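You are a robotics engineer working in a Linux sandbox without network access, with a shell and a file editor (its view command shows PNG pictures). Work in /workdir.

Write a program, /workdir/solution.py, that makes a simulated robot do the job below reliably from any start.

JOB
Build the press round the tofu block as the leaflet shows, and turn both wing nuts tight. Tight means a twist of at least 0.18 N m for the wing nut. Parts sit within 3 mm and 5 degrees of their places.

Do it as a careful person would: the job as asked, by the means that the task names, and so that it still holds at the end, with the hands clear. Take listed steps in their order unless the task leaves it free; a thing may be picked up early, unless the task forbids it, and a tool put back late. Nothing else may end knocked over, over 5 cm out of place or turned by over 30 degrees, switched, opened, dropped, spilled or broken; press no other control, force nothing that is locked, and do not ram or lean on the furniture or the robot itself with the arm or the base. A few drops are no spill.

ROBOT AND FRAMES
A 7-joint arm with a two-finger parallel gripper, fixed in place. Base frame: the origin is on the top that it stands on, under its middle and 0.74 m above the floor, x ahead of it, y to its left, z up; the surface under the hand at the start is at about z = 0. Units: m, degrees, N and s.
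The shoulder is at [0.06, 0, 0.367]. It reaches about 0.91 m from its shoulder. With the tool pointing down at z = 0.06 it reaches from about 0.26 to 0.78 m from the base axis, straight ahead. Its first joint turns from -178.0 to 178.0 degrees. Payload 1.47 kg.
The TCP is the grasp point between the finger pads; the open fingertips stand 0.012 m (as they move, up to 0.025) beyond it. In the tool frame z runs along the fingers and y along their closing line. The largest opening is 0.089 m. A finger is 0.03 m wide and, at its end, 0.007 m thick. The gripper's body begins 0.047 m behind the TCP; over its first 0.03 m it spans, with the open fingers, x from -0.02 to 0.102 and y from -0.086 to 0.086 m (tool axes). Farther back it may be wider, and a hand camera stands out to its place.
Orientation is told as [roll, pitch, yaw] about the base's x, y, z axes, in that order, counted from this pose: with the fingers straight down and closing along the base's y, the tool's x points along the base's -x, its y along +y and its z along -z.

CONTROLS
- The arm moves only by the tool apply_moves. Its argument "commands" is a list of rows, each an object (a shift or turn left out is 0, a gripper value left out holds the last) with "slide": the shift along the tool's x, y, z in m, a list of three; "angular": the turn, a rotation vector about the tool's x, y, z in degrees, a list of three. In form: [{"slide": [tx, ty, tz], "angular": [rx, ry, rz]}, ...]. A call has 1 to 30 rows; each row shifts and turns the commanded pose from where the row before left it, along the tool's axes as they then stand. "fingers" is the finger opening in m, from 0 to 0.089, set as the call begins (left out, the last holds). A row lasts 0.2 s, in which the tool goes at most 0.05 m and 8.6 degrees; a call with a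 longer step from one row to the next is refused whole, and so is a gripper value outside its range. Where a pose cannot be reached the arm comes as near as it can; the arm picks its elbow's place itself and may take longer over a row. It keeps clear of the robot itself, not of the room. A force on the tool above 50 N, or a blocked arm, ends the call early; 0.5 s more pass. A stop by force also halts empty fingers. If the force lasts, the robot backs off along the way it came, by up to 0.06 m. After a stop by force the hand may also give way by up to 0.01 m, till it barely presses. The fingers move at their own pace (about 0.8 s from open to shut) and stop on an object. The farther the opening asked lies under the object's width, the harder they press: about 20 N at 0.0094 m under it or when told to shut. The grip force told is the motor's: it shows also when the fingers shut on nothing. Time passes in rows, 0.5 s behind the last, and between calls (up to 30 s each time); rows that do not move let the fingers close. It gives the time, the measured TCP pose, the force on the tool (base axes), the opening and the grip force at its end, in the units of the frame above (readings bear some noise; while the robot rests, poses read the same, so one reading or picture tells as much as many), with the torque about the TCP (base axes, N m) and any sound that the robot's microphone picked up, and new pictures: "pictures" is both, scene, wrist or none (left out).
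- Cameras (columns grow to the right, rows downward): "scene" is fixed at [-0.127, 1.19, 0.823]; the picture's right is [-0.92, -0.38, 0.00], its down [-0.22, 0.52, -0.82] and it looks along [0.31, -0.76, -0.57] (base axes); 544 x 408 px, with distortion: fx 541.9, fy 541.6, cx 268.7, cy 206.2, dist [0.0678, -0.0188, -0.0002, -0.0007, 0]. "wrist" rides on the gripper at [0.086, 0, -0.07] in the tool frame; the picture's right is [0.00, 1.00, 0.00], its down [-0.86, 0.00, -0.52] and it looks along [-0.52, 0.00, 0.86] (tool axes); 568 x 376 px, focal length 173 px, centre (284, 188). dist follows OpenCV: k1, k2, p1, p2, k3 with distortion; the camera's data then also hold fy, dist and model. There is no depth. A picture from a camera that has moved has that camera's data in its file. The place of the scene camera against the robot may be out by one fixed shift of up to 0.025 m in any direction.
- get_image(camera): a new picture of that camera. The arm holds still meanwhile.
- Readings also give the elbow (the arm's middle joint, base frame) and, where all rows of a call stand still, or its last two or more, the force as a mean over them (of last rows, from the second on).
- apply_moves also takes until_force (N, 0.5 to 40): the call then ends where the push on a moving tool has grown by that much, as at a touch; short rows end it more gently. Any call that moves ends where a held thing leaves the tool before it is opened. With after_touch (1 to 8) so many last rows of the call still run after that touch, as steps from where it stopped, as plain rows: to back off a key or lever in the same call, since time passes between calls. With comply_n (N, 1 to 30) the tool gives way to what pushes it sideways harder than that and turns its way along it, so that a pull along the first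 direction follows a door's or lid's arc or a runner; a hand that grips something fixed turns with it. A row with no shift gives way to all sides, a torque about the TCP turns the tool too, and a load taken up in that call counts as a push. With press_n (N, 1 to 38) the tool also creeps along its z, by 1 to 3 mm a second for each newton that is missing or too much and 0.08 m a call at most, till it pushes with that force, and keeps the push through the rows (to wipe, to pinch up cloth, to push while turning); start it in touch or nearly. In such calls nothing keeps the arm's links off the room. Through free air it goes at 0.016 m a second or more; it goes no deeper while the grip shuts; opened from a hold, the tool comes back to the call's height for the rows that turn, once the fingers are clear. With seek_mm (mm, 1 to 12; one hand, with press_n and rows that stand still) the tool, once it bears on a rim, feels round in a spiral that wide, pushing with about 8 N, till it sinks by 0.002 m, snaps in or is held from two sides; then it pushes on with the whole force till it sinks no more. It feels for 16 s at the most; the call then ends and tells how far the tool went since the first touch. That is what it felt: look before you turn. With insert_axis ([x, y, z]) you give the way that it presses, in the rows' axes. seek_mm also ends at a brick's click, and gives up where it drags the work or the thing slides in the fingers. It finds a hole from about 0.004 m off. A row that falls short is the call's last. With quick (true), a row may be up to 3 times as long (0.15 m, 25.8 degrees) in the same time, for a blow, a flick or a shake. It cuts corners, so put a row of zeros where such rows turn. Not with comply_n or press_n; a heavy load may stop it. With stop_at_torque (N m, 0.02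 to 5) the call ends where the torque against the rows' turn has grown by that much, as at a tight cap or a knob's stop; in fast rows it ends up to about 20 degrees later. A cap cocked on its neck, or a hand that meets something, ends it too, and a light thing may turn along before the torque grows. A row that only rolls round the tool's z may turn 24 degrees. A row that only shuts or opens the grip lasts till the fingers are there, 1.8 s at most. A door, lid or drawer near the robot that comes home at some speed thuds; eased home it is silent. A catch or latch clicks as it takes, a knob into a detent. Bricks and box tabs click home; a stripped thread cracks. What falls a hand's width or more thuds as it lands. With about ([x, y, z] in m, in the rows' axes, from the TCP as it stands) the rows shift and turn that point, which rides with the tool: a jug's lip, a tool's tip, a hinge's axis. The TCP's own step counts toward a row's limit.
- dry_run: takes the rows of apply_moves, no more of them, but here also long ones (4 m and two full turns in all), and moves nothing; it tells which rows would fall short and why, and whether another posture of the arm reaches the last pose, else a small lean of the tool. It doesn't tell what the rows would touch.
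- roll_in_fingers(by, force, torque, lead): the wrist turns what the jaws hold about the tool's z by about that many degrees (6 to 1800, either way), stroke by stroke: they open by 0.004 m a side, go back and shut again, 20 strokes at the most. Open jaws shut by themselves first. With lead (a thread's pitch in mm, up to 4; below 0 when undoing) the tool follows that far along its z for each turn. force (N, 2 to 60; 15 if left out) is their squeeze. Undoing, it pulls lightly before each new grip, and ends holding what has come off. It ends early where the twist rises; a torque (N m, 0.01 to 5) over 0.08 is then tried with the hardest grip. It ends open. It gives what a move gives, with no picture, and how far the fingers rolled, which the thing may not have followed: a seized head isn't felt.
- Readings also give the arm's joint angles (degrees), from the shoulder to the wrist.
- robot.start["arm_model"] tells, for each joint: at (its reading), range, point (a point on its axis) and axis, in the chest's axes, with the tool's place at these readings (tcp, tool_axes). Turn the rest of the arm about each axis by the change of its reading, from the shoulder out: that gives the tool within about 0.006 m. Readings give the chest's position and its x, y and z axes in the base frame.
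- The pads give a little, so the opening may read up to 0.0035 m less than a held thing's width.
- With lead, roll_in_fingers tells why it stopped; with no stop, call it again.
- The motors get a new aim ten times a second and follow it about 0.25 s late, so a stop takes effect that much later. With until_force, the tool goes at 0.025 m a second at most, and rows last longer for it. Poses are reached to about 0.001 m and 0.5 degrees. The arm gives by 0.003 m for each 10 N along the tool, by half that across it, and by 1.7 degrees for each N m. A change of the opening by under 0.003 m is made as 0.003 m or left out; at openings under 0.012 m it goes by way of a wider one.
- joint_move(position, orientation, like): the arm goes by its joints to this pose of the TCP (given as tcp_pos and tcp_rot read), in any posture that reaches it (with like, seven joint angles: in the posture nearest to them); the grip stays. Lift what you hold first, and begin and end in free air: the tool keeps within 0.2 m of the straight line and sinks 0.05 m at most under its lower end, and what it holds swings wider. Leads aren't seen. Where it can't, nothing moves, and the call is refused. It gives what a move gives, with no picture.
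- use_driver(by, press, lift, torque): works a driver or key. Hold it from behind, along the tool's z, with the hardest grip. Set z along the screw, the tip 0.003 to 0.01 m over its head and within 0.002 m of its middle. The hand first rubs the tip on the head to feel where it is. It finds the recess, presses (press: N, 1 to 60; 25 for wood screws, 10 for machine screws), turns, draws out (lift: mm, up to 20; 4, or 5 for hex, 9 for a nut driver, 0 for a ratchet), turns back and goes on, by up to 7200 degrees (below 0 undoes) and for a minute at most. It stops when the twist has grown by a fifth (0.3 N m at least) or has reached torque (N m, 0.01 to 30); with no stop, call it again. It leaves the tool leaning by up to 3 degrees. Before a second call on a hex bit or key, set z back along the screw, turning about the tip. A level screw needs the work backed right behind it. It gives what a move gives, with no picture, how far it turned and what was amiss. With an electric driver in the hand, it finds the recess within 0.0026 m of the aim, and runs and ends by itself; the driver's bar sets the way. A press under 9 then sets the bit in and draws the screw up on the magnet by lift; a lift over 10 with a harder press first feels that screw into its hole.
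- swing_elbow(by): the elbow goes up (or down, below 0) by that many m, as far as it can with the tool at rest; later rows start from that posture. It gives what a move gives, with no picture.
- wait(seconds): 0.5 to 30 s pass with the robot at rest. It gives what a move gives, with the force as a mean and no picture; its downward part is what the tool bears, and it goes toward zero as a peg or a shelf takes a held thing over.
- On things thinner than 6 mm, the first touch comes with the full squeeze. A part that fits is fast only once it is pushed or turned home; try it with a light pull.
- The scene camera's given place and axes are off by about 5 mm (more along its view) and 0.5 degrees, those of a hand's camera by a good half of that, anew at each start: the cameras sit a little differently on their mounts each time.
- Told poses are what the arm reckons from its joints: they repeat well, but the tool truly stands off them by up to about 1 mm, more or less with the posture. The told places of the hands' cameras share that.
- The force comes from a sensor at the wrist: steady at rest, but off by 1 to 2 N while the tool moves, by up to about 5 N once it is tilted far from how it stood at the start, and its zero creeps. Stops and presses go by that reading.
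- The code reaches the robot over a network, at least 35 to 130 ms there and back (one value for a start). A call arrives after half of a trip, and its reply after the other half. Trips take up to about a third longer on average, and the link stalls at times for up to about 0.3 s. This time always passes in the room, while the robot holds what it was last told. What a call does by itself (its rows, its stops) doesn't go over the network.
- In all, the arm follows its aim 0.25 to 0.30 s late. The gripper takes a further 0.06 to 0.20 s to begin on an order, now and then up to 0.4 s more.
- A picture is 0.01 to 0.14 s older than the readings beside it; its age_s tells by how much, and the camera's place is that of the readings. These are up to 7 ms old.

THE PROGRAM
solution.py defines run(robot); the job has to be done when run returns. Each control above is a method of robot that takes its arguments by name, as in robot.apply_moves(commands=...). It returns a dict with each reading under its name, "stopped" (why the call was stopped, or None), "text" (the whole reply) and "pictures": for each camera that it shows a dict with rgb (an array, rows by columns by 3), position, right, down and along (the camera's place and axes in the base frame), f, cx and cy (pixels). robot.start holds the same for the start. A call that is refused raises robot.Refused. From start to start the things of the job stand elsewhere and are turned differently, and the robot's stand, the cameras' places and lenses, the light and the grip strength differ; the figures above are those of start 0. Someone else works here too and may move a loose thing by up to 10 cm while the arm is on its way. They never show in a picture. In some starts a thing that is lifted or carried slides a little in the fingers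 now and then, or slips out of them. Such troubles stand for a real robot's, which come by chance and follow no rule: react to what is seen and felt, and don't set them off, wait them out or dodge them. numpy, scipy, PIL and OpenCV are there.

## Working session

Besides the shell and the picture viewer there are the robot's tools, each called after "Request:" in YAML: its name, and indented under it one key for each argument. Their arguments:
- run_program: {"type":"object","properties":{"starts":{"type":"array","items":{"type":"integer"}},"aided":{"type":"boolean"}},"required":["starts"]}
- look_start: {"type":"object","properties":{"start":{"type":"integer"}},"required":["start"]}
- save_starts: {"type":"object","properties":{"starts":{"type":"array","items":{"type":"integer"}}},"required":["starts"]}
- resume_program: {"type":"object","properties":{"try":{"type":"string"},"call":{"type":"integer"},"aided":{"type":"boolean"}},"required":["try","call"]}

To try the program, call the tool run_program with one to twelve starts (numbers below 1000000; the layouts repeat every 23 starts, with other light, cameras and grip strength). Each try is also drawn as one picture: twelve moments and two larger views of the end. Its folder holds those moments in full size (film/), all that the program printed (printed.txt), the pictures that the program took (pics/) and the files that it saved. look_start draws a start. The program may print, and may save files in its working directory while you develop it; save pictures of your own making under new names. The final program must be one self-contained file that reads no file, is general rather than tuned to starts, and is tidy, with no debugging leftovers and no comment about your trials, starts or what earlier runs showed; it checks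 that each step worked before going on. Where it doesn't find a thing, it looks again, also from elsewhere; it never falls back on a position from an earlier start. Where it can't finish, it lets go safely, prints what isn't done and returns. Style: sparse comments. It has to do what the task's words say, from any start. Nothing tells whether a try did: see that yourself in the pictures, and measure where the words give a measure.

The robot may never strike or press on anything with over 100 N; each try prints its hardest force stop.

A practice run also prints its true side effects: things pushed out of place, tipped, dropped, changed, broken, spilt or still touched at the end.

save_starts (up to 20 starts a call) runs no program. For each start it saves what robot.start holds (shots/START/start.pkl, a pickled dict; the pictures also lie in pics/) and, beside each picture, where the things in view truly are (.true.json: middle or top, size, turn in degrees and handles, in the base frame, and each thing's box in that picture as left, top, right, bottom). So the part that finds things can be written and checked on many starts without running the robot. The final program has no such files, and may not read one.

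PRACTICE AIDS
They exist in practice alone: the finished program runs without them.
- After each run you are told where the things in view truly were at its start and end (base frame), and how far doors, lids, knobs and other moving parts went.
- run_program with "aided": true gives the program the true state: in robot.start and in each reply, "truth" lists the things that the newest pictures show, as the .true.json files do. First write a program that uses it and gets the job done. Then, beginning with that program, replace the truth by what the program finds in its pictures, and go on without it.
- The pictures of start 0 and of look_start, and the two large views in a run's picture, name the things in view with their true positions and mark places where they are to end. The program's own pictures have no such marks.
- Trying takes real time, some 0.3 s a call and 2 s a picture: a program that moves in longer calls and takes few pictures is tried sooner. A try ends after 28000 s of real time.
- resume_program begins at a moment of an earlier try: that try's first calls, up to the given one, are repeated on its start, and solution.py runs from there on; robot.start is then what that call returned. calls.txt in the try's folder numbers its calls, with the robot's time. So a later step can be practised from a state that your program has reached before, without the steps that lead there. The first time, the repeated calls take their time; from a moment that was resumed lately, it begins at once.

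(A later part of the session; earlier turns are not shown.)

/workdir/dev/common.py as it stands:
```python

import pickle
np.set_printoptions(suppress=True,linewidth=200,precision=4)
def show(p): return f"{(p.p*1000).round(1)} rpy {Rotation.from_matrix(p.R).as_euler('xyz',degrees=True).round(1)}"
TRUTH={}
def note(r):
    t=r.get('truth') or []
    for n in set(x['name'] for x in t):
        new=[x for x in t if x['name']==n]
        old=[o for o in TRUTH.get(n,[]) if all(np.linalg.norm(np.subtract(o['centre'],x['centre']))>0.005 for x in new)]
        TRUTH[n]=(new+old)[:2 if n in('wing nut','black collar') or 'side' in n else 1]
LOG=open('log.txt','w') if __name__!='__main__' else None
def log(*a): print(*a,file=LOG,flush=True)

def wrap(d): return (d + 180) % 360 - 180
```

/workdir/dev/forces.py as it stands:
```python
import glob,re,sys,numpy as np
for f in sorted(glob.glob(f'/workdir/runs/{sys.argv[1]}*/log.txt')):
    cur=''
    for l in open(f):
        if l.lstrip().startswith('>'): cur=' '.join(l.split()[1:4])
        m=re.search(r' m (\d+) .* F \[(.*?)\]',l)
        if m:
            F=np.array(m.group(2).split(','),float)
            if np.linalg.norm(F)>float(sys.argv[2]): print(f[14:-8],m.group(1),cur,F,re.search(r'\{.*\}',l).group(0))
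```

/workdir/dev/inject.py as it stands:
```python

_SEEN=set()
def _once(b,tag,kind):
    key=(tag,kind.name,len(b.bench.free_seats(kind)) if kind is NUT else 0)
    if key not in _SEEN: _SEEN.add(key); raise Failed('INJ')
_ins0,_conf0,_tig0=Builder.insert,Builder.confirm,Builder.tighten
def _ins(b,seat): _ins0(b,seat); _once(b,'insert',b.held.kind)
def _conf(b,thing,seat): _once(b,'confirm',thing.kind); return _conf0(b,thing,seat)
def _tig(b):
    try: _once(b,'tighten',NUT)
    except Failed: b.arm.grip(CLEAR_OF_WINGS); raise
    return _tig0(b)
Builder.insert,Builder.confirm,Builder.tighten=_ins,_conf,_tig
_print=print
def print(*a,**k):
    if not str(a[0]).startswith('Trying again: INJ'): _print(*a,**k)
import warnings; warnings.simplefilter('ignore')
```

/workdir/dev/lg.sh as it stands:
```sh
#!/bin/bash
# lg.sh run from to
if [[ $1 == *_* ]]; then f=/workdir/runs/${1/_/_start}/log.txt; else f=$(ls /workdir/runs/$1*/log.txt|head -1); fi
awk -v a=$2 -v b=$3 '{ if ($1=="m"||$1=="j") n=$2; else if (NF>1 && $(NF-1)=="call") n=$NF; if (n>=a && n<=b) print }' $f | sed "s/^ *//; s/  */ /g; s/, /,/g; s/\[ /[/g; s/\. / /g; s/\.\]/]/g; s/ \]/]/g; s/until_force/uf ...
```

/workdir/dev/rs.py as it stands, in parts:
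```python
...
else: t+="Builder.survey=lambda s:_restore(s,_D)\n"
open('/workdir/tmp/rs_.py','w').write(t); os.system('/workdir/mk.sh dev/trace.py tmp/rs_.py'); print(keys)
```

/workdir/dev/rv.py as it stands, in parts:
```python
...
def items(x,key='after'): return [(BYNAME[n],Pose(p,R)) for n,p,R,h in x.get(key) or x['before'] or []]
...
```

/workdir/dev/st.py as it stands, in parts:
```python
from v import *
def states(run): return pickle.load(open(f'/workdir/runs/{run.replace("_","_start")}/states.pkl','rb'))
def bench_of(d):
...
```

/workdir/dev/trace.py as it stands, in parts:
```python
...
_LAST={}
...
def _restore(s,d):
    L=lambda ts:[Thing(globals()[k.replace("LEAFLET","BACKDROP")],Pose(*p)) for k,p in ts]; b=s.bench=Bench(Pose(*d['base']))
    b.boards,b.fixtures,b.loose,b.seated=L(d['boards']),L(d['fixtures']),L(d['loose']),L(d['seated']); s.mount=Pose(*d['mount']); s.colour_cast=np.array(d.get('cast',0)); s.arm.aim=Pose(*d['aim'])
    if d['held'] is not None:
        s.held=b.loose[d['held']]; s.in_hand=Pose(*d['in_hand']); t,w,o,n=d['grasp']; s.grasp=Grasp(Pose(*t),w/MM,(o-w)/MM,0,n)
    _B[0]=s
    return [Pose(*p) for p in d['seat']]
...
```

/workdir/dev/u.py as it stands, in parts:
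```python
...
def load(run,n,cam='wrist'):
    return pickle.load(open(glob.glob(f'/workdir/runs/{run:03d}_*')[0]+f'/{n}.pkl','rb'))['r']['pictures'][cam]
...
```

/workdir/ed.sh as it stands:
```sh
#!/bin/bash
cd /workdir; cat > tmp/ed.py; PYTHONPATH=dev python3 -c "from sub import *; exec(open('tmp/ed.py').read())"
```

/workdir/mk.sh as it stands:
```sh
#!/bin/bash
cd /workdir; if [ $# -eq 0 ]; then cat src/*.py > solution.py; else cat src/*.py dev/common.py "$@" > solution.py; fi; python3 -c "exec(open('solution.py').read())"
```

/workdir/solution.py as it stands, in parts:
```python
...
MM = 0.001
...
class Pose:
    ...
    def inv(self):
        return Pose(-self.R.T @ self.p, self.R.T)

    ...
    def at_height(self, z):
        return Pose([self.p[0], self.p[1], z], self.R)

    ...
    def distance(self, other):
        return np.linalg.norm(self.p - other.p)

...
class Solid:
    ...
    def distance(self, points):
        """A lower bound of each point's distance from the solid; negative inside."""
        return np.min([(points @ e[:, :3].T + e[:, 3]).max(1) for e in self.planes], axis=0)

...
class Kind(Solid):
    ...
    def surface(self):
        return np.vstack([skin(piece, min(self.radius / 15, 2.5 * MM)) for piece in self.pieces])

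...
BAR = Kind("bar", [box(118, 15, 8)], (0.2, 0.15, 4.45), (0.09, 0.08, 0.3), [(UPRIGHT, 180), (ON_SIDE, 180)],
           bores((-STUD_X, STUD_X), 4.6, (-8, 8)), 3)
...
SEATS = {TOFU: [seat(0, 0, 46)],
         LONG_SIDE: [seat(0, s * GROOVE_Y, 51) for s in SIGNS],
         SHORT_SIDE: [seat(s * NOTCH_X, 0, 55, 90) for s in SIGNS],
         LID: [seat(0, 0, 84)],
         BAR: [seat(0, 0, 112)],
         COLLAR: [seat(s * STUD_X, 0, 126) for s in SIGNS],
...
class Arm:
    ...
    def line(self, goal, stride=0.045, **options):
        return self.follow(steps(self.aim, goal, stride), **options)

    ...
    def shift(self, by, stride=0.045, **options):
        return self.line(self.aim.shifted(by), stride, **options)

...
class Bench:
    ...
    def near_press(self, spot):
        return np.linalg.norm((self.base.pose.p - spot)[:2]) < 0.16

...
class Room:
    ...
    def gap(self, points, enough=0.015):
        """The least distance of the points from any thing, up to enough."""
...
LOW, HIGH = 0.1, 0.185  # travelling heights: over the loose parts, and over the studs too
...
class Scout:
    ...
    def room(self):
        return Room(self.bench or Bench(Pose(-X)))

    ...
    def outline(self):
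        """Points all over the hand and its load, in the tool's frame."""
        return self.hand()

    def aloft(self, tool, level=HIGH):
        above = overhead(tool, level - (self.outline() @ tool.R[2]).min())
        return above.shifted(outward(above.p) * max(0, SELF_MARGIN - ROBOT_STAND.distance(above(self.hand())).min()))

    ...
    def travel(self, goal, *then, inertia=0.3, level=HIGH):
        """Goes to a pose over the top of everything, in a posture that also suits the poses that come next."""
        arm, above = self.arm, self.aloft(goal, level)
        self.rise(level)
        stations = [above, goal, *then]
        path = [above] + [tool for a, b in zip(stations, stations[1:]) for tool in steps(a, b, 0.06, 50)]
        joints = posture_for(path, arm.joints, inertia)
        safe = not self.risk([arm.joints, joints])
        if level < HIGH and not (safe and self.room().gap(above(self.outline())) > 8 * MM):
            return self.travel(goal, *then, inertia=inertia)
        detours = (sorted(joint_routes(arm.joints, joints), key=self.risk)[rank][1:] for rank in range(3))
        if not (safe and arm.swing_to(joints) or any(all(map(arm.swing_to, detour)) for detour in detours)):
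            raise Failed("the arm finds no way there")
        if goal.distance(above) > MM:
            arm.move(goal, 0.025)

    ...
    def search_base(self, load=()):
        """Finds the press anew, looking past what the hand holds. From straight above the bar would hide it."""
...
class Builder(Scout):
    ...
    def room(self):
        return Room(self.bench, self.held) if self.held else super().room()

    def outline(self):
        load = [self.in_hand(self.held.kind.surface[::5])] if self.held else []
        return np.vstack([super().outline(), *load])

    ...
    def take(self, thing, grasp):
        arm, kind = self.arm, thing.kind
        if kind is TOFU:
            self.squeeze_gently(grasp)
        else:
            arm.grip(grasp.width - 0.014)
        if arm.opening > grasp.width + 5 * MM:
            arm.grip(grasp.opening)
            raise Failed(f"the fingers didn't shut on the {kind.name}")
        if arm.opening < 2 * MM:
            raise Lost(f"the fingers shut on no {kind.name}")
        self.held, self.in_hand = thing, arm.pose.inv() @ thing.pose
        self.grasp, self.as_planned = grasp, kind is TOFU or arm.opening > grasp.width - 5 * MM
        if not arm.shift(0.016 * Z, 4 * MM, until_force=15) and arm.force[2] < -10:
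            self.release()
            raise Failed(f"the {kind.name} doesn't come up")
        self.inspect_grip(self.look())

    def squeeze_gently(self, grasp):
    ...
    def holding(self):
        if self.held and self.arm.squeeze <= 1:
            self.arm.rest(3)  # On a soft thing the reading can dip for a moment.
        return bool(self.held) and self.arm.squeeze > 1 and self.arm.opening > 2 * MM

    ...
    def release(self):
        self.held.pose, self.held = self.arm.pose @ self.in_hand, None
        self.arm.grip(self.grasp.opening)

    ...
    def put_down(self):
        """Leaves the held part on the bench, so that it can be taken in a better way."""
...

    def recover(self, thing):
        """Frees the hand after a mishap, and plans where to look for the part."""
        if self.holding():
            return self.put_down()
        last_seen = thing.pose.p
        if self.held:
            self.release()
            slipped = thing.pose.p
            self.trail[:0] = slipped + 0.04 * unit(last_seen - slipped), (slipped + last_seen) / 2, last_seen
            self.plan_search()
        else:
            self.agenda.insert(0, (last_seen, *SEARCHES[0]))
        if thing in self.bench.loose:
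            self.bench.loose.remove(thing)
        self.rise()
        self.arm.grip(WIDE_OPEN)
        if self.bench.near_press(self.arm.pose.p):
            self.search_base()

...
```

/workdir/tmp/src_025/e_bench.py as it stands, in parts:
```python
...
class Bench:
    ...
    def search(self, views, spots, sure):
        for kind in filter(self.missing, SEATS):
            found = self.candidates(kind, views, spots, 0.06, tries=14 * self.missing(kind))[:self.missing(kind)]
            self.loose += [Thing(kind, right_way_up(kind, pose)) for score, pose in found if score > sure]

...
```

Request:
run_program:
  starts: [184,171,160,143]
  aided: true

```text
start 184: the program ran to its end; ended at 995 s after 502 calls; force stops 2, the hardest at 50 N; side effects: none; picture: runs/089_start184/film.png
truly, at the start (base frame, m): tofu press base middle [0.254, 0.185, 0.07], turned 84.0 degrees; tofu block middle [0.218, -0.055, 0.028], turned -90.0 degrees; long mould side middle [0.192, 0.482, 0.041], turned -87.0 degrees; short mould side middle [0.342, 0.49, 0.037], turned -87.0 degrees; black collar middle [0.384, -0.044, 0.016], turned 7.0 degrees; long mould side middle [0.267, 0.486, 0.041], turned -87.0 degrees; short mould side middle [0.417, 0.493, 0.037], turned -87.0 degrees; black collar middle [0.277, -0.143, 0.016], turned -113.0 degrees; press lid middle [0.218, -0.2, 0.03], turned -90.0 degrees; press bar middle [0.484, -0.184, 0.015], turned 96.0 degrees; wing nut middle [0.278, -0.285, 0.019], turned -115.0 degrees; wing nut middle [0.303, -0.21, 0.019], turned 61.0 degrees; teal board middle [0.313, -0.13, 0.005], turned -90.0 degrees; tofu press leaflet middle [0.592, 0.196, 0.133], turned -90.0 degrees
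truly, at the end (base frame, m): tofu press base middle [0.401, 0.211, 0.07], turned 90.0 degrees; long mould side middle [0.365, 0.21, 0.051], turned 90.0 degrees; short mould side middle [0.401, 0.263, 0.055], turned 0.0 degrees; black collar middle [0.384, -0.044, 0.016], turned 7.0 degrees; long mould side middle [0.437, 0.211, 0.051], turned -90.0 degrees; short mould side middle [0.401, 0.159, 0.055], turned 0.0 degrees; black collar middle [0.277, -0.143, 0.016], turned -113.0 degrees; press lid middle [0.402, 0.21, 0.084], turned 90.0 degrees; press bar middle [0.402, 0.211, 0.112], turned -90.0 degrees; wing nut middle [0.279, -0.282, 0.019], turned -115.0 degrees; wing nut middle [0.301, -0.212, 0.019], turned 61.0 degrees; tofu press leaflet middle [0.592, 0.196, 0.133], turned -90.0 degrees; green board middle [0.306, 0.508, 0.011], turned -87.0 degrees; teal board middle [0.313, -0.13, 0.005], turned -90.0 degrees
Trying again: the lid isn't where it was.
Trying again: the hand didn't get there (stopped in row 2: the force on the tool passed its limit at 50 N (the readings are from after the stop); the commanded pose is now the measured one).
Trying again: the hand didn't get there (stopped in row 3: the force on the tool passed its limit at 50 N (the readings are from after the stop); the commanded pose is now the measured one).
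Stopped: the bar couldn't be fitted. Not done: bar, collar, collar, wing nut, wing nut.
cpu 199 pics 111 clock 994.8

start 171: the program ran to its end; ended at 809 s after 428 calls; force stops 0; side effects: none; picture: runs/089_start171/film.png
truly, at the start (base frame, m): tofu press base middle [0.337, 0.166, 0.07], turned -172.0 degrees; tofu block middle [0.236, -0.048, 0.028], turned 123.0 degrees; long mould side middle [0.198, 0.52, 0.041], turned -90.0 degrees; short mould side middle [0.348, 0.52, 0.037], turned -90.0 degrees; black collar middle [0.319, 0.02, 0.016], turned 110.0 degrees; long mould side middle [0.273, 0.52, 0.041], turned -90.0 degrees; short mould side middle [0.423, 0.52, 0.037], turned -90.0 degrees; black collar middle [0.492, -0.077, 0.006], turned -91.0 degrees; press lid middle [0.215, -0.252, 0.03], turned -16.0 degrees; press bar middle [0.384, -0.172, 0.018], turned 78.0 degrees; wing nut middle [0.27, -0.183, 0.019], turned -150.0 degrees; wing nut middle [0.453, -0.198, 0.019], turned 6.0 degrees; tofu press leaflet middle [0.596, 0.216, 0.133], turned -92.0 degrees; teal board middle [0.299, -0.125, 0.005], turned -94.0 degrees
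truly, at the end (base frame, m): tofu press base middle [0.364, 0.306, 0.07], turned -167.0 degrees; long mould side middle [0.373, 0.272, 0.051], turned -167.0 degrees; short mould side middle [0.415, 0.319, 0.055], turned 103.0 degrees; black collar middle [0.319, 0.02, 0.016], turned 110.0 degrees; long mould side middle [0.356, 0.342, 0.051], turned 13.0 degrees; short mould side middle [0.314, 0.295, 0.055], turned 103.0 degrees; black collar middle [0.492, -0.077, 0.006], turned -91.0 degrees; press lid middle [0.364, 0.308, 0.084], turned 13.0 degrees; press bar middle [0.365, 0.308, 0.112], turned -167.0 degrees; wing nut middle [0.268, -0.185, 0.019], turned -150.0 degrees; wing nut middle [0.45, -0.198, 0.019], turned 6.0 degrees; tofu press leaflet middle [0.596, 0.216, 0.133], turned -92.0 degrees; green board middle [0.305, 0.56, 0.011], turned -86.0 degrees
Trying again: the arm stopped on its way (None).
Trying again: the arm stopped on its way (None).
Stopped: the bar couldn't be fitted. Not done: bar, collar, collar, wing nut, wing nut.
cpu 162 pics 96 clock 809.5

start 160: the program ran to its end; ended at 947 s after 466 calls; force stops 0; side effects: none; picture: runs/089_start160/film.png
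truly, at the start (base frame, m): tofu press base middle [0.486, 0.042, 0.07], turned -136.0 degrees; tofu block middle [0.274, -0.019, 0.028], turned 29.0 degrees; long mould side middle [0.614, 0.334, 0.041], turned -135.0 degrees; short mould side middle [0.72, 0.228, 0.037], turned -135.0 degrees; black collar middle [0.402, -0.086, 0.016], turned -46.0 degrees; long mould side middle [0.667, 0.281, 0.041], turned -135.0 degrees; short mould side middle [0.773, 0.175, 0.037], turned -135.0 degrees; black collar middle [0.289, -0.138, 0.016], turned -138.0 degrees; press lid middle [0.197, -0.124, 0.03], turned -110.0 degrees; press bar middle [0.317, -0.276, 0.018], turned -166.0 degrees; wing nut middle [0.247, -0.191, 0.019], turned 100.0 degrees; wing nut middle [0.139, -0.286, 0.009], turned -130.0 degrees; tofu press leaflet middle [0.679, -0.159, 0.133], turned -136.0 degrees; green board middle [0.709, 0.267, 0.011], turned -135.0 degrees
truly, at the end (base frame, m): tofu press base middle [0.415, 0.184, 0.07], turned -122.0 degrees; long mould side middle [0.445, 0.165, 0.051], turned 58.0 degrees; short mould side middle [0.442, 0.229, 0.055], turned -32.0 degrees; black collar middle [0.402, -0.086, 0.016], turned -46.0 degrees; long mould side middle [0.384, 0.204, 0.051], turned -122.0 degrees; short mould side middle [0.387, 0.141, 0.055], turned 148.0 degrees; black collar middle [0.289, -0.138, 0.016], turned -138.0 degrees; press lid middle [0.414, 0.185, 0.084], turned -122.0 degrees; press bar middle [0.414, 0.185, 0.112], turned -122.0 degrees; wing nut middle [0.247, -0.188, 0.019], turned 100.0 degrees; green board middle [0.72, 0.288, 0.011], turned -138.0 degrees; teal board middle [0.253, -0.158, 0.005], turned -138.0 degrees; tofu press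 leaflet middle [0.679, -0.159, 0.133], turned -136.0 degrees
Trying again: the fingers didn't get down to the lid.
Trying again: the bar isn't in the fingers.
Trying again: the arm stopped on its way (None).
Trying again: the arm stopped on its way (None).
Stopped: the bar couldn't be fitted. Not done: bar, collar, collar, wing nut, wing nut.
cpu 182 pics 109 clock 947.0

start 143: the program ran to its end; ended at 814 s after 411 calls; force stops 0; side effects: none; picture: runs/089_start143/film.png
truly, at the start (base frame, m): tofu press base middle [0.286, -0.319, 0.07], turned 178.0 degrees; tofu block middle [-0.014, -0.252, 0.028], turned -8.0 degrees; long mould side middle [0.57, -0.198, 0.041], turned -180.0 degrees; short mould side middle [0.57, -0.348, 0.037], turned -180.0 degrees; black collar middle [0.066, -0.277, 0.016], turned -152.0 degrees; long mould side middle [0.57, -0.273, 0.041], turned -180.0 degrees; short mould side middle [0.57, -0.423, 0.037], turned -180.0 degrees; black collar middle [-0.156, -0.313, 0.016], turned -9.0 degrees; press lid middle [-0.18, -0.239, 0.03], turned 26.0 degrees; press bar middle [0.019, -0.391, 0.018], turned 166.0 degrees; wing nut middle [-0.088, -0.489, 0.011], turned 179.0 degrees; wing nut middle [-0.199, -0.351, 0.009], turned 3.0 degrees; tofu press leaflet middle [0.288, -0.586, 0.133], turned -180.0 degrees; teal board middle [-0.03, -0.313, 0.005], turned -180.0 degrees; green board middle [0.59, -0.313, 0.011], turned -180.0 degrees
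truly, at the end (base frame, m): tofu press base middle [-0.028, -0.398, 0.07], turned 166.0 degrees; long mould side middle [-0.019, -0.363, 0.051], turned 166.0 degrees; short mould side middle [0.023, -0.411, 0.055], turned -104.0 degrees; black collar middle [-0.192, -0.295, 0.016], turned -166.0 degrees; long mould side middle [-0.037, -0.433, 0.051], turned -14.0 degrees; short mould side middle [-0.078, -0.385, 0.055], turned 76.0 degrees; black collar middle [-0.416, -0.277, 0.016], turned -23.0 degrees; press lid middle [-0.027, -0.397, 0.084], turned 166.0 degrees; press bar middle [-0.029, -0.398, 0.112], turned 166.0 degrees; wing nut middle [-0.104, -0.523, 0.011], turned -166.0 degrees; wing nut middle [-0.467, -0.307, 0.009], turned 12.0 degrees; teal board middle [-0.294, -0.307, 0.005], turned 166.0 degrees; tofu press leaflet middle [0.288, -0.596, 0.133], turned -178.0 degrees
Trying again: the arm stopped on its way (None).
Trying again: the arm stopped on its way (None).
Stopped: the bar couldn't be fitted. Not done: bar, collar, collar, wing nut, wing nut.
cpu 151 pics 100 clock 814.3
```

```bash
cd /workdir; ./mk.sh; for s in 184 171 160 143; do n=$(grep -E "> insert \[ *0\. +0\. +112" runs/089_start$s/log.txt | head -1 | awk '{print $NF}'); echo == $s; dev/lg.sh 089_$s $((n+1)) $((n+14)) 165 | grep -v -E "^(> travel|!)"; done
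```

```text
== 184
m 477 1 [0.6 0 0.5] {} [254.2 187.5 173.7] [-0.1,-9.5,-95.7] w 30.0 g 27.5 F [1.1,0.0,-0.5] T [-0.01,0.18,-0.04] 
m 478 13 [1.7 0 9.7] {uf: 3.5} [254.4 187.8 163.3] [-0.1,-9.5,-95.7] w 30.0 g 27.9 F [1.0,-0.1,-0.7] T [-0.01,0.16,-0.04] 
m 479 20 [5 0 29.1] {uf: 3.5} [254.2 187.6 134.1] [-0.1,-9.6,-95.7] w 30.0 g 28.5 F [1.0,-0.2,-0.6] T [0.0,0.14,-0.04] 
m 480 15 [1.9 0 11.1] {uf: 3.5} [254.1 187.6 130.9] [-0.1,-9.7,-95.7] w 30.0 g 27.1 F [0.6,0.0,0.1] T [-0.11,0.13,-0.05] stopped in row 7 F
> recover bar [253.6 185.6 154.6] rpy [-0.1 0.1 -95.5] call 480
> put_down call 480
j 481 [401 214 130] [43 13 -8 138 -10 35 -46] [-1 -1 2 -0 -0 1 0] w 30.0 g 28.1 
m 482 3 [10.1 0 59.2] {} [400.9 214.1 126] [-0.8,-9.9,-90.0] w 30.0 g 28.3 F [-2.8,-0.6,1.0] T [-0.09,0.13,-0.07] stopped in row 2: the force on the tool passed its 
> recover bar [253.6 185.6 154.6] rpy [-0.1 0.1 -95.5] call 482
> put_down call 482
j 483 [401 214 126] [43 13 -8 138 -10 35 -46] [-2 -0 2 -0 -0 0 0] w 30.0 g 27.7 
m 484 3 [10.1 0 59.2] {} [402.2 213.8 116.7] [-0.7,-10.2,-89.7] w 29.6 g 27.9 F [-3.1,-1.1,0.9] T [0.17,0.07,-0.05] stopped in row 3: the force on the tool passed it
> lower call 484
m 485 29 [15 1 83.4] {uf: 4} [402.2 214 116.4] [-0.5,-10.1,-89.8] w 29.6 g 28.5 F [-3.0,-0.4,1.3] T [0.09,0.06,-0.03] stopped in row 3 F
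> let_go call 485
m 486 1 [0 0 0] {fingers: 0.044} [402.3 214 116.4] [-0.5,-10.1,-89.7] w 43.7 g 0.0 F [0.5,-0.5,0.0] T [0.05,0.08,-0.03] 
m 487 4 [-6.2 0 -34.4] {} [402.4 213.8 150.9] [-0.5,-10.1,-89.8] w 43.7 g 0.1 F [1.1,-0.6,-0.5] T [0.05,0.16,-0.05] 
m 488 4 [-10.6 -0.7 -58.8] {} [401.8 213.7 211.7] [-0.5,-10.0,-89.8] w 43.7 g 0.1 F [0.9,-0.4,-0.4] T [0.03,0.14,-0.04] 
== 171
m 405 1 [-0.3 0.2 0] {} [337.5 167 173.7] [-0.3,-9.8,-172.1] w 30.0 g 20.5 F [0.7,-0.6,-0.5] T [0.08,0.09,-0.02] 
m 406 13 [1.7 0 9.7] {uf: 3.5} [337.7 166.9 163.3] [-0.3,-9.8,-172.1] w 30.0 g 21.2 F [0.3,-0.1,-0.4] T [0.01,-0.07,0.01] 
m 407 20 [5 0 29] {uf: 3.5} [337.8 167.1 134.4] [-0.3,-9.8,-172.0] w 30.0 g 20.9 F [1.1,-0.3,-0.2] T [0.06,0.03,0.0] 
m 408 15 [2 0 11.4] {uf: 3.5} [338 166.8 131] [-0.3,-10.0,-172.1] w 30.0 g 20.7 F [0.6,-0.3,0.2] T [0.04,0.13,-0.01] stopped in row 7 F
> recover bar [338.6 167.5 154.6] rpy [-0.3 0.1 -172.3] call 408
> put_down call 408
j 409 [366 310 130] [38 20 6 127 4 42 26] [-0 -1 -1 -0 -0 1 0] w 30.0 g 21.4 
> recover bar [338.6 167.5 154.6] rpy [-0.3 0.1 -172.3] call 409
> put_down call 409
j 410 [366 310 130] [38 20 6 127 4 42 26] [-0 -1 -1 0 -0 1 1] w 30.0 g 20.5 
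> lower call 410
m 411 30 [15.7 -0.9 88.4] {uf: 4} [366.1 309.4 129.9] [0.7,-9.9,-166.2] w 30.0 g 20.6 F [0.0,-1.4,-0.2] T [0.05,-0.01,-0.04] stopped in row 2 F
> let_go call 411
m 412 1 [0 0 0] {fingers: 0.044} [366.1 309.5 129.9] [0.7,-9.9,-166.2] w 44.4 g 0.1 F [0.0,-0.4,0.1] T [0.04,0.0,-0.01] 
m 413 4 [-6.1 0 -34.5] {} [365.5 309.5 164.9] [0.7,-9.9,-166.3] w 44.4 g 0.0 F [0.2,-0.7,0.0] T [0.09,0.02,-0.02] 
m 414 4 [-8.1 0.5 -45.4] {} [366.2 309.7 211] [0.7,-9.9,-166.3] w 44.4 g 0.1 F [0.3,-0.5,0.4] T [0.07,0.03,-0.02] 
== 160
m 449 1 [-0.9 0.1 0.3] {} [488.2 43.1 179.2] [-0.1,-9.4,-136.0] w 30.0 g 24.9 F [0.0,-0.2,-0.5] T [0.03,-0.01,-0.01] 
m 450 13 [1.6 0 9.9] {uf: 3.5} [487.6 42.9 169.3] [-0.1,-9.4,-136.0] w 30.0 g 25.3 F [-0.3,-0.1,-0.7] T [0.0,-0.05,0.01] 
m 451 21 [4.8 0 29.8] {uf: 3.5} [487.6 42.8 139.1] [-0.1,-9.4,-136.0] w 30.0 g 24.9 F [-0.2,-0.1,-0.6] T [0.02,-0.02,0.0] 
m 452 14 [1.8 0 10.8] {uf: 3.5} [488 42.7 135.6] [-0.1,-9.5,-136.0] w 30.0 g 25.1 F [-0.1,-0.2,0.1] T [0.0,0.03,-0.02] stopped in row 8 F
> recover bar [486 41.6 154.8] rpy [0.1 0.1 44] call 452
> put_down call 452
j 453 [416 188 135] [39 13 -9 136 -4 39 -26] [-2 -0 1 -0 -1 0 1] w 30.5 g 24.9 
> recover bar [486 41.6 154.8] rpy [0.1 0.1 44] call 453
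> put_down call 453
j 454 [416 188 135] [39 13 -9 136 -4 39 -26] [-2 -0 1 -0 -1 0 2] w 30.5 g 25.0 
> lower call 454
m 455 30 [14.6 -0.8 88.2] {uf: 4} [415.8 188.4 134.9] [0.5,-9.4,-121.7] w 30.0 g 24.9 F [0.3,-0.4,0.1] T [-0.04,-0.04,-0.12] stopped in row 2 F
> let_go call 455
m 456 1 [0 0 0] {fingers: 0.044} [415.8 188.4 134.8] [0.5,-9.4,-121.7] w 44.5 g 0.0 F [-0.2,0.0,0.0] T [0.0,-0.03,0.0] 
m 457 4 [-5.7 0 -34.5] {} [415 188.7 170.4] [0.5,-9.3,-121.7] w 44.5 g 0.1 F [0.1,0.0,0.0] T [0.0,0.01,-0.01] 
m 458 4 [-6.7 0.4 -40.6] {} [415.2 188.6 211.1] [0.5,-9.3,-121.7] w 44.5 g 0.0 F [-0.1,0.1,0.0] T [-0.02,-0.01,-0.01] 
== 143
m 400 1 [0.3 0.1 -0.3] {} [286.4 -318.9 174.9] [0.0,0.4,177.9] w 30.0 g 28.3 F [0.1,-0.6,-1.4] T [0.11,0.01,-0.01] 
m 401 13 [-0.1 0 10.1] {uf: 3.5} [286.8 -319.1 165.4] [0.0,0.4,177.9] w 30.0 g 28.1 F [-0.2,0.0,-1.5] T [0.02,-0.03,0.0] 
m 402 21 [-0.2 0 30.6] {uf: 3.5} [286.3 -319.3 134.8] [0.0,0.4,177.9] w 30.0 g 27.8 F [-0.2,-0.3,-1.3] T [0.06,-0.03,0.0] 
m 403 14 [-0.1 0 11] {uf: 3.5} [286.4 -319.5 131.4] [0.0,0.2,177.9] w 30.0 g 27.8 F [0.0,-0.5,-1.4] T [0.09,-0.01,0.0] stopped in row 7 F
> recover bar [286.5 -319.1 155.3] rpy [-0 0.1 177.8] call 403
> put_down call 403
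j 404 [-31 -398 131] [-104 11 -1 142 1 27 -90] [2 -0 -1 -0 1 0 -1] w 30.0 g 27.8 
> recover bar [286.5 -319.1 155.3] rpy [-0 0.1 177.8] call 404
> put_down call 404
j 405 [-31 -398 131] [-104 11 -1 142 1 27 -90] [2 -0 -1 -0 1 0 -1] w 30.0 g 27.7 
> lower call 405
m 406 30 [-1.4 -0.5 88] {uf: 4} [-30.9 -397.6 131] [0.3,0.9,166.0] w 30.0 g 28.4 F [0.5,-0.4,-0.6] T [0.09,-0.07,0.0] stopped in row 2 F
> let_go call 406
m 407 1 [0 0 0] {fingers: 0.044} [-30.9 -397.6 131] [0.3,0.9,166.0] w 44.0 g 0.1 F [-0.1,-0.5,-0.7] T [0.09,-0.02,-0.01] 
m 408 4 [0.5 0 -35] {} [-30.6 -397.2 166.1] [0.3,0.9,166.0] w 44.0 g 0.0 F [-0.3,-0.2,-0.8] T [0.04,-0.05,-0.01] 
m 409 4 [0.7 0.2 -42.9] {} [-30.8 -397.3 209.2] [0.4,0.9,165.9] w 44.0 g 0.1 F [-0.1,-0.3,-0.9] T [0.05,-0.03,-0.01] 
```

```bash
cd /workdir; for s in 184 171 160 143; do echo == $s $(grep -E "> attempt|! attempt" runs/089_start$s/log.txt | sed -E 's/.*> attempt ([a-z ]*) \[.*call ([0-9]*)/\1@\2/; s/.*! attempt [A-Za-z]*\(.(.{0,22}).*/!\1/' | tr '\n' ' '); done; python3 dev/forces.py 089 9 | head; n=$(grep -B12 "lid isn't where" runs/089_start184/log.txt | grep "> attempt" | head -1 | awk '{print $NF}'); dev/lg.sh 089_184 $((n-12)) $((n+22)) 150 | grep -E "^(=|!|> attempt|> look_round)"
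```

```text
== 184 tofu@39 !INJ') tofu@82 !INJ') tofu@122 long side@126 !INJ') long side@155 !INJ') long side@188 long side@192 short side@220 !INJ') short side@255 !INJ') short side@290 short side@294 lid@318 !the lid isn't where it lid@330 !INJ') lid@386 !INJ') lid@419 bar@423 bar@455 !INJ')
== 171 tofu@41 !INJ') tofu@82 !INJ') tofu@120 long side@124 !INJ') long side@158 !INJ') long side@196 long side@200 short side@225 !INJ') short side@258 !INJ') short side@292 short side@296 lid@320 !INJ') lid@349 !INJ') lid@382 bar@386 !INJ')
== 160 tofu@39 !INJ') tofu@77 !INJ') tofu@113 long side@117 !INJ') long side@148 !INJ') long side@183 long side@187 short side@222 !INJ') short side@256 !INJ') short side@291 short side@295 lid@319 !the fingers didn't get lid@336 !INJ') lid@373 !INJ') lid@406 bar@410 !the bar isn't in the f bar@430 !INJ')
== 143 tofu@39 !INJ') tofu@72 !INJ') tofu@110 long side@114 !INJ') long side@144 !INJ') long side@187 long side@191 short side@214 !INJ') short side@249 !INJ') short side@285 short side@289 lid@315 !INJ') lid@346 !INJ') lid@379 bar@383 !INJ')
= inspect_grip 0.4781 vs grasp [0.7 0.3 -0.3] rpy [-0.1 -0.2 0.2] TRUE d [-1.1 0.6 -0] yaw -6.0 tilt 0 v72
= track_base 0.5912 [253.7 186.2 0] rpy [0 -0 84.2] TRUE d [-0.3 1.2 -70] yaw 84.0 tilt 0
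= inspect_grip 0.6614 vs grasp [1.2 0.3 0.1] rpy [-0.1 -0.2 0.3] TRUE d [-0.6 0.6 0.1] yaw -6.0 tilt 0 v73
= track_base 0.5886 [253.5 185.9 0.1] rpy [0 -0 84.2] TRUE d [-0.5 0.9 -69.9] yaw 84.0 tilt 0
= confirm 0.8767 [-52.1 -0.8 54.9] rpy [-0.3 -0.6 -89.9] TRUE d [-1 -0 -0.1] yaw -6.0 tilt 0 v74
> attempt lid [218.3 -199.7 30] rpy [0 0 90.1] call 318
= recognise 0.7894 lid [218.5 -199.4 30] rpy [-0 -0 90.2] TRUE d [0.5 0.6 0] yaw -90.0 tilt 0 v75
! recognise Lost("the lid isnt where it was")
! approach Lost("the lid isnt where it was")
! attempt Lost("the lid isnt where it was")
> look_round [0.2185 -0.1994 0.03] 80 call 326
= lead 0.76 lid [202.9 -110.6 30.1] rpy [-0 0 89.6] TRUE d [-0.1 1.4 0.1] yaw -91.0 tilt 0 v78
= lead 0.30 lid [218.2 -96.9 34.4] rpy [2 -4.5 -1.9] TRUE d [15.2 15.1 4.4] yaw -91.0 tilt 0 v78
> attempt lid [202.9 -110.6 30.1] rpy [-0 0 89.6] call 330
= recognise 0.7378 lid [202.4 -111.1 30.1] rpy [0 0 89.4] TRUE d [-0.6 0.9 0.1] yaw -91.0 tilt 0 v79
= recognise 0.6946 lid [202.7 -111.3 30.2] rpy [0 0 89.4] TRUE d [-0.3 0.7 0.2] yaw -91.0 tilt 0 v80
= inspect_grip 0.8079 vs grasp [0.6 1.1 0.4] rpy [1.2 -0.3 0.3] TRUE d [-0.5 0.3 0.1] yaw -91.0 tilt 0 v81
```

```bash
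cd /workdir; python3 - <<'E'
import glob,re,numpy as np
D=[]
for f in glob.glob('/workdir/runs/0[3-8]*/log.txt'):
    for l in open(f):
        if '> take' in l: k=l.split()[2]
        if "'until_force': 15" in l: D.append((float(re.search(r' F \[(.*?)\]',l).group(1).split(',')[2]),k,f[14:-8],'stopped' in l))
D.sort(); print(len(D),D[:8],D[-3:],[d for d in D if d[3]])
E
```

```text
634 [(-2.7, 'tofu', '030_start1', False), (-2.7, 'tofu', '089_start143', False), (-2.5, 'tofu', '078_start15', False), (-2.4, 'tofu', '078_start101', False), (-2.3, 'tofu', '040_start14', False), (-2.3, 'tofu', '084_start122', False), (-2.2, 'tofu', '030_start1', False), (-2.2, 'tofu', '030_start2', False)] [(0.9, 'wing', '034_start13', False), (1.0, 'collar', '038_start0', False), (1.2, 'wing', '038_start0', True)] [(-1.6, 'tofu', '034_start12', True), (-1.0, 'tofu', '034_start12', True), (-0.5, 'tofu', '078_start12', True), (-0.3, 'tofu', '040_start14', True), (-0.2, 'wing', '054_start10', True), (0.0, 'tofu', '034_start12', True), (0.1, 'long', '052_start9', True), (0.1, 'tofu', '034_start12', True), (0.1, 'tofu', '040_start6', True), (0.1, 'tofu', '055_start33', True), (0.2, 'tofu', '055_start33', True), (0.2, 'wing', '030_start4', True), (0.3, 'wing', '055_start33', True), (1.2, 'wing', '038_start0', True)]
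```

```bash
cd /workdir; ./ed.sh <<'E'
sub('h_build','''        if not arm.shift(0.016 * Z, 4 * MM, until_force=15) and arm.force[2] < -10:
            self.release()
''','''        arm.shift(0.016 * Z, 4 * MM, until_force=15)
        if arm.force[2] < -6:
            arm.line(thing.pose @ self.in_hand.inv(), 2 * MM)
            self.release()
''')
sub('h_build','''    def recover(self, thing):
        """Frees the hand after a mishap, and plans where to look for the part."""
        if self.holding():
            return self.put_down()
''','''    def draw_out(self):
        """Lifts the held part gently till it is over the studs. Tells whether it came free."""
        arm = self.arm
        arm.shift(2 * MM * Z)
        arm.line(arm.aim.at_height(self.aloft(arm.aim).p[2]), 2 * MM, until_force=4)
        return not arm.stopped

    def recover(self, thing):
        """Frees the hand after a mishap, and plans where to look for the part."""
        at_press = self.bench.near_press(self.arm.pose.p)
        if self.holding() and (not at_press or self.draw_out()):
            return self.put_down()
''')
sub('h_build','''        if self.bench.near_press(self.arm.pose.p):
            self.search_base()''','''        if at_press:
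            self.search_base()''')
sub('g_eyes','''        if level < HIGH and not (safe and self.room().gap(above(self.outline())) > 8 * MM):
''','''        cramped = min(self.room().gap(tool(self.outline())) for tool in (arm.aim, above)) < 8 * MM
        if level < HIGH and (cramped or not safe):
''')
E
python3 - <<'E'
exec(open('/workdir/solution.py').read())
for k in SEATS: print(k.name,len(k.surface),len(k.surface[::5]),cdist(k.surface,k.surface[::5]).min(1).max().round(4))
s=BAR.surface[::5]; print([np.hypot(s[:,0]-x,s[:,1]).min() for x in(-.098,.098)])
E
./mk.sh dev/trace.py dev/inject.py; for s in 184 171 160 143; do grep -E "> mount_part bar" runs/089_start$s/log.txt; done
```

```text
tofu 3074 615 0.0067
long side 4008 802 0.0064
short side 2732 547 0.0088
lid 3492 699 0.0055
bar 3538 708 0.0056
collar 2634 527 0.003
wing nut 1067 214 0.0041
[np.float64(0.0012688569723442497), np.float64(0.0012688569723442492)]
> mount_part bar call 423
> mount_part bar call 386
> mount_part bar call 410
> mount_part bar call 383
```

```bash
cd /workdir; cat > dev/rsm.py <<'E'
"rsm.py run:call ... [extra.py]: builds a solution.py that resumes from whichever logged state fits"
import sys,pickle,os
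D=[];extra=[a for a in sys.argv[1:] if a.endswith('.py')]
for a in sys.argv[1:]:
    if a in extra: continue
    run,call=a.split(':'); S=pickle.load(open(f'/workdir/runs/{run.replace("_","_start")}/states.pkl','rb'))
    D.append((int(call),[v for k,v in S.items() if k[0]==int(call)][0]))
t=f"""
_DS={D!r}
def _sv(s):
    n,d=min(_DS,key=lambda x:s.arm.pose.distance(Pose(*x[1]['aim']))); _LAST['n']=n; _restore(s,d)
Builder.survey=_sv
"""
open('/workdir/tmp/rs_.py','w').write(t); os.system('/workdir/mk.sh dev/trace.py tmp/rs_.py '+' '.join(extra))
E
cat > dev/seq.sh <<'E'
#!/bin/bash
for f in /workdir/runs/$1*/log.txt; do echo == ${f:14:-8} $(grep -E "> attempt|! attempt|! recover" $f | sed -E 's/.*> attempt ([a-z ]*) \[.*call ([0-9]*)/\1@\2/; s/.*! (attempt|recover) [A-Za-z]*\(.(.{0,30}).*/!\2/' | tr '\n' ' '); done
E
chmod +x dev/seq.sh; python3 dev/rsm.py 089_184:423 089_171:386 089_160:410 089_143:383 dev/inject.py
```

```text
(no output)
```

Request:
resume_program:
  try: "089_start184"
  call: 423
  aided: true

```text
start 184: the program ran to its end; ended at 2579 s after 736 calls; force stops 0; side effects: none; picture: runs/090_start184/film.png
truly, at the start (base frame, m): tofu press base middle [0.254, 0.185, 0.07], turned 84.0 degrees; tofu block middle [0.218, -0.055, 0.028], turned -90.0 degrees; long mould side middle [0.192, 0.482, 0.041], turned -87.0 degrees; short mould side middle [0.342, 0.49, 0.037], turned -87.0 degrees; black collar middle [0.384, -0.044, 0.016], turned 7.0 degrees; long mould side middle [0.267, 0.486, 0.041], turned -87.0 degrees; short mould side middle [0.417, 0.493, 0.037], turned -87.0 degrees; black collar middle [0.277, -0.143, 0.016], turned -113.0 degrees; press lid middle [0.218, -0.2, 0.03], turned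 -90.0 degrees; press bar middle [0.484, -0.184, 0.015], turned 96.0 degrees; wing nut middle [0.278, -0.285, 0.019], turned -115.0 degrees; wing nut middle [0.303, -0.21, 0.019], turned 61.0 degrees; teal board middle [0.313, -0.13, 0.005], turned -90.0 degrees; tofu press leaflet middle [0.592, 0.196, 0.133], turned -90.0 degrees
truly, at the end (base frame, m): tofu press base middle [0.252, 0.185, 0.07], turned 84.0 degrees; long mould side middle [0.217, 0.189, 0.051], turned 84.0 degrees; short mould side middle [0.259, 0.236, 0.055], turned -6.0 degrees; black collar middle [0.263, 0.283, 0.126], turned 136.0 degrees; long mould side middle [0.288, 0.181, 0.051], turned -96.0 degrees; short mould side middle [0.247, 0.134, 0.055], turned -6.0 degrees; black collar middle [0.242, 0.088, 0.126], turned 1.0 degrees; press lid middle [0.253, 0.185, 0.084], turned 84.0 degrees; press bar middle [0.252, 0.185, 0.112], turned 84.0 degrees; wing nut middle [0.263, 0.282, 0.143], turned 104.0 degrees; wing nut middle [0.242, 0.087, 0.143], turned -6.0 degrees; teal board middle [0.313, -0.13, 0.005], turned -90.0 degrees; tofu press leaflet middle [0.592, 0.196, 0.133], turned -90.0 degrees
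Trying again: the wing nut isn't in the fingers.
The press is built and both wing nuts are tight.
cpu 331 pics 118 clock 2578.8
```

Request:
resume_program:
  try: "089_start143"
  call: 383
  aided: true

```text
start 143: the program ran to its end; ended at 2144 s after 551 calls; force stops 0; side effects: none; picture: runs/091_start143/film.png
truly, at the start (base frame, m): tofu press base middle [0.286, -0.319, 0.07], turned 178.0 degrees; tofu block middle [-0.014, -0.252, 0.028], turned -8.0 degrees; long mould side middle [0.57, -0.198, 0.041], turned -180.0 degrees; short mould side middle [0.57, -0.348, 0.037], turned -180.0 degrees; black collar middle [0.066, -0.277, 0.016], turned -152.0 degrees; long mould side middle [0.57, -0.273, 0.041], turned -180.0 degrees; short mould side middle [0.57, -0.423, 0.037], turned -180.0 degrees; black collar middle [-0.156, -0.313, 0.016], turned -9.0 degrees; press lid middle [-0.18, -0.239, 0.03], turned 26.0 degrees; press bar middle [0.019, -0.391, 0.018], turned 166.0 degrees; wing nut middle [-0.088, -0.489, 0.011], turned 179.0 degrees; wing nut middle [-0.199, -0.351, 0.009], turned 3.0 degrees; tofu press leaflet middle [0.288, -0.586, 0.133], turned -180.0 degrees; teal board middle [-0.03, -0.313, 0.005], turned -180.0 degrees; green board middle [0.59, -0.313, 0.011], turned -180.0 degrees
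truly, at the end (base frame, m): tofu press base middle [0.286, -0.319, 0.07], turned 178.0 degrees; long mould side middle [0.287, -0.283, 0.051], turned 178.0 degrees; short mould side middle [0.338, -0.321, 0.055], turned -92.0 degrees; black collar middle [0.383, -0.322, 0.126], turned 179.0 degrees; long mould side middle [0.285, -0.355, 0.051], turned -2.0 degrees; short mould side middle [0.234, -0.317, 0.055], turned 88.0 degrees; black collar middle [0.189, -0.316, 0.126], turned 137.0 degrees; press lid middle [0.286, -0.318, 0.084], turned 178.0 degrees; press bar middle [0.286, -0.318, 0.112], turned 178.0 degrees; wing nut middle [0.384, -0.322, 0.143], turned -1.0 degrees; wing nut middle [0.188, -0.315, 0.143], turned 135.0 degrees; teal board middle [-0.03, -0.313, 0.005], turned 180.0 degrees; tofu press leaflet middle [0.288, -0.586, 0.133], turned -180.0 degrees; green board middle [0.59, -0.313, 0.011], turned 180.0 degrees
The press is built and both wing nuts are tight.
cpu 318 pics 86 clock 2144.2
```

```bash
cd /workdir && ./mk.sh && wc -l solution.py && cp -r src tmp/src_092 && cp solution.py tmp/solution_092.py && awk 'length>120' solution.py | wc -l && python3 -m pyflakes solution.py; grep -n '#' solution.py | head -80; cat mk.sh; cat dev/endcheck.py
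```

```text
2054 solution.py
0
16:# ---------------------------------------------------------------- geometry
157:# ---------------------------------------------------------------- the kit (mm)
158:# The base's origin lies on the table under its middle; the other parts' origins are their middles.
242:                 spacing=1)  # the leaflet, with a margin, and the wall behind it
260:# The parts' places on the base, in the leaflet's order.
270:# ---------------------------------------------------------------- the hand (mm, tool frame)
312:# ---------------------------------------------------------------- pictures and edge fitting
333:        self.gain = np.clip((1.9 / sharpness) ** 2, 1, 1.8)  # Makes up for a soft lens.
535:# ---------------------------------------------------------------- finding things
657:# ---------------------------------------------------------------- the arm
660:UPPER_ARM, FOREARM, WRIST = (0.293, 0.0525), (0.3425, 0.0775), (0.2468, 0.076)  # length and offset
716:    # The elbow lies on a circle round the line to the wrist, where the forearm is square to the wrist's hinge.
734:    loads[:, 3:4] += 0.25 * swung * ~flipped  # The robot draws a swung elbow back up, which folds it further.
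865:# ---------------------------------------------------------------- what lies where
867:SURE = 0.3  # the score from which a fit counts
888:        self.leads = {kind: [] for kind in SEATS}  # scored poses at which missing parts were sighted from afar
889:        self.phantoms = []  # things that seemed to be there, but weren't from close by
1082:# ---------------------------------------------------------------- choosing grasps
1085:CLOSE_IN = 0.17  # the reach at which the hand gets in the way of the arm's own column
1086:LEVEL = 30  # the tilt up to which a part counts as upright
1087:RIGHTS_ITSELF = {NUT: 32, COLLAR: 40, TOFU: 48, BAR: 52, LID: 56}  # the tilt from which a part falls upright
1088:STOP, SHOVE, SHAKY = 12, 1.5, 5  # the costs of putting a part down anew, of pushing it aside and of a doubtful grip
1089:WARY, BOLD = 0.2, 0.04  # the distance to keep from the leaflet and the wall, as a share of the height
1090:LAST_RESORT = 100  # the cost of a shove that only makes room
1194:        if kind is NUT and 0.15 < abs(pose.x[2]) < 0.75:  # Level pads tend to spin out a nut that rests on one wing.
1286:        if self.kind is NUT:  # All of a half turn has to be clear, and within the range of the last joint.
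1361:        on_wing_tips = kind is NUT and pose.tilt > 160  # It topples when it is pushed across its wings.
1424:# ---------------------------------------------------------------- getting about and looking
1426:LOW, HIGH = 0.1, 0.185  # travelling heights: over the loose parts, and over the studs too
1427:SEARCHES = (80, 0.6), (30, 0.5), (130, 0.4)  # rounds: the side to look from, and how sure a sighting has to be
1428:SELF_MARGIN = 0.05  # how far the robot keeps the hand from its stand when it moves by the joints
1436:        self.mount, self.colour_cast = Pose(), 0  # the camera's errors
1437:        self.trail, self.agenda = [], []  # where parts were lost, and the looks still to be taken for them
1640:# ---------------------------------------------------------------- building
1642:ENTRY = {TOFU: 8, LONG_SIDE: 8, SHORT_SIDE: 54, LID: 18, BAR: 36, COLLAR: 20, NUT: 8}  # mm over the seat
1646:TIGHT = 0.3  # N m, with a margin over the 0.18 asked for
1770:            self.arm.rest(3)  # On a soft thing the reading can dip for a moment.
#!/bin/bash
cd /workdir; if [ $# -eq 0 ]; then cat src/*.py > solution.py; else cat src/*.py dev/common.py "$@" > solution.py; fi; python3 -c "exec(open('solution.py').read())"
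import numpy as np
# base x y yaw | long x y yaw x2 | short x2 | lid | bar | collars xy x2 | nuts xy x2   (mm)
D='''106 406 -11 -130 379 12 -130 435 -34 -130 440 29 -40 373 -51 -40 407 -11 50 406 -10 -130 469 64 344 -86 344 -87 469 64
107 336 -320 176 338 -284 177 333 -356 177 387 -323 86 284 -318 -93 336 -320 -4 337 -320 177 238 -315 433 -327 434 -327 238 -314
108 296 287 -89 261 287 -89 333 288 -89 296 339 -179 298 235 1 297 287 -89 297 287 91 299 189 294 385 294 385 299 189
109 303 252 -88 267 251 -88 339 253 -88 301 304 2 304 200 2 302 253 92 303 252 -88 305 153 300 351 300 350 305 154
110 342 278 -88 306 277 -87 378 280 -87 340 330 3 344 227 3 341 278 92 342 279 -87 337 376 346 181 337 376 346 180
111 456 58 -149 437 88 -149 475 27 -149 500 84 -59 412 30 -58 456 57 -149 457 58 31 540 109 373 7 539 109 372 7
112 364 286 -95 400 284 -95 328 289 -95 369 339 176 360 235 -4 365 287 -95 364 287 85 372 383 357 189 357 189 372 384
113 322 244 -6 319 208 174 326 280 174 271 250 -96 374 239 84 322 243 174 323 243 174 224 254 419 233 419 234 224 254
114 484 42 -135 459 68 -135 510 17 -135 521 79 135 447 5 -45 485 43 -135 484 43 44 414 -27 554 112 553 112 414 -27
115 255 185 84 219 188 84 291 181 -96 260 237 174 250 133 -6 255 185 84 256 186 -96 265 282 246 88 245 88 265 283
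116 338 230 -91 302 230 -91 374 229 -91 339 281 179 337 178 -1 338 230 -91 338 231 89 336 132 340 328 336 132 339 328
117 518 19 -135 493 45 -135 543 -6 -135 481 -18 135 555 56 135 518 19 45 518 18 45 587 88 449 -50 587 89 448 -50
118 292 319 -94 256 322 -94 328 317 -94 296 371 -4 289 268 -4 293 319 -94 292 319 -94 298 417 285 221 298 417 285 221
119 319 292 -11 312 257 169 326 328 169 370 282 79 268 303 79 320 292 -11 319 292 -12 415 273 224 312 415 273 223 311'''
for l in D.split('\n'):
    v=list(map(float,l.split())); s=v[0]; b=np.array(v[1:3]); y=np.radians(v[3]); R=np.array([[np.cos(y),np.sin(y)],[-np.sin(y),np.cos(y)]])
    e=[];a=[]
    for i,(seat,yaw) in enumerate([((0,36),0)]*2+[((52,0),90)]*2+[((0,0),0)]*2):
        p=v[4+3*i:7+3*i]; e.append(np.linalg.norm(abs(R@(p[:2]-b))-seat)); a.append(abs((p[2]-v[3]-yaw+90)%180-90))
    for i in range(4): e.append(np.linalg.norm(abs(R@(v[22+2*i:24+2*i]-b))-(98,0)))
    print(int(s),'max mm %.1f'%max(e),'max deg',max(a))
python3.13: No module named pyflakes
```

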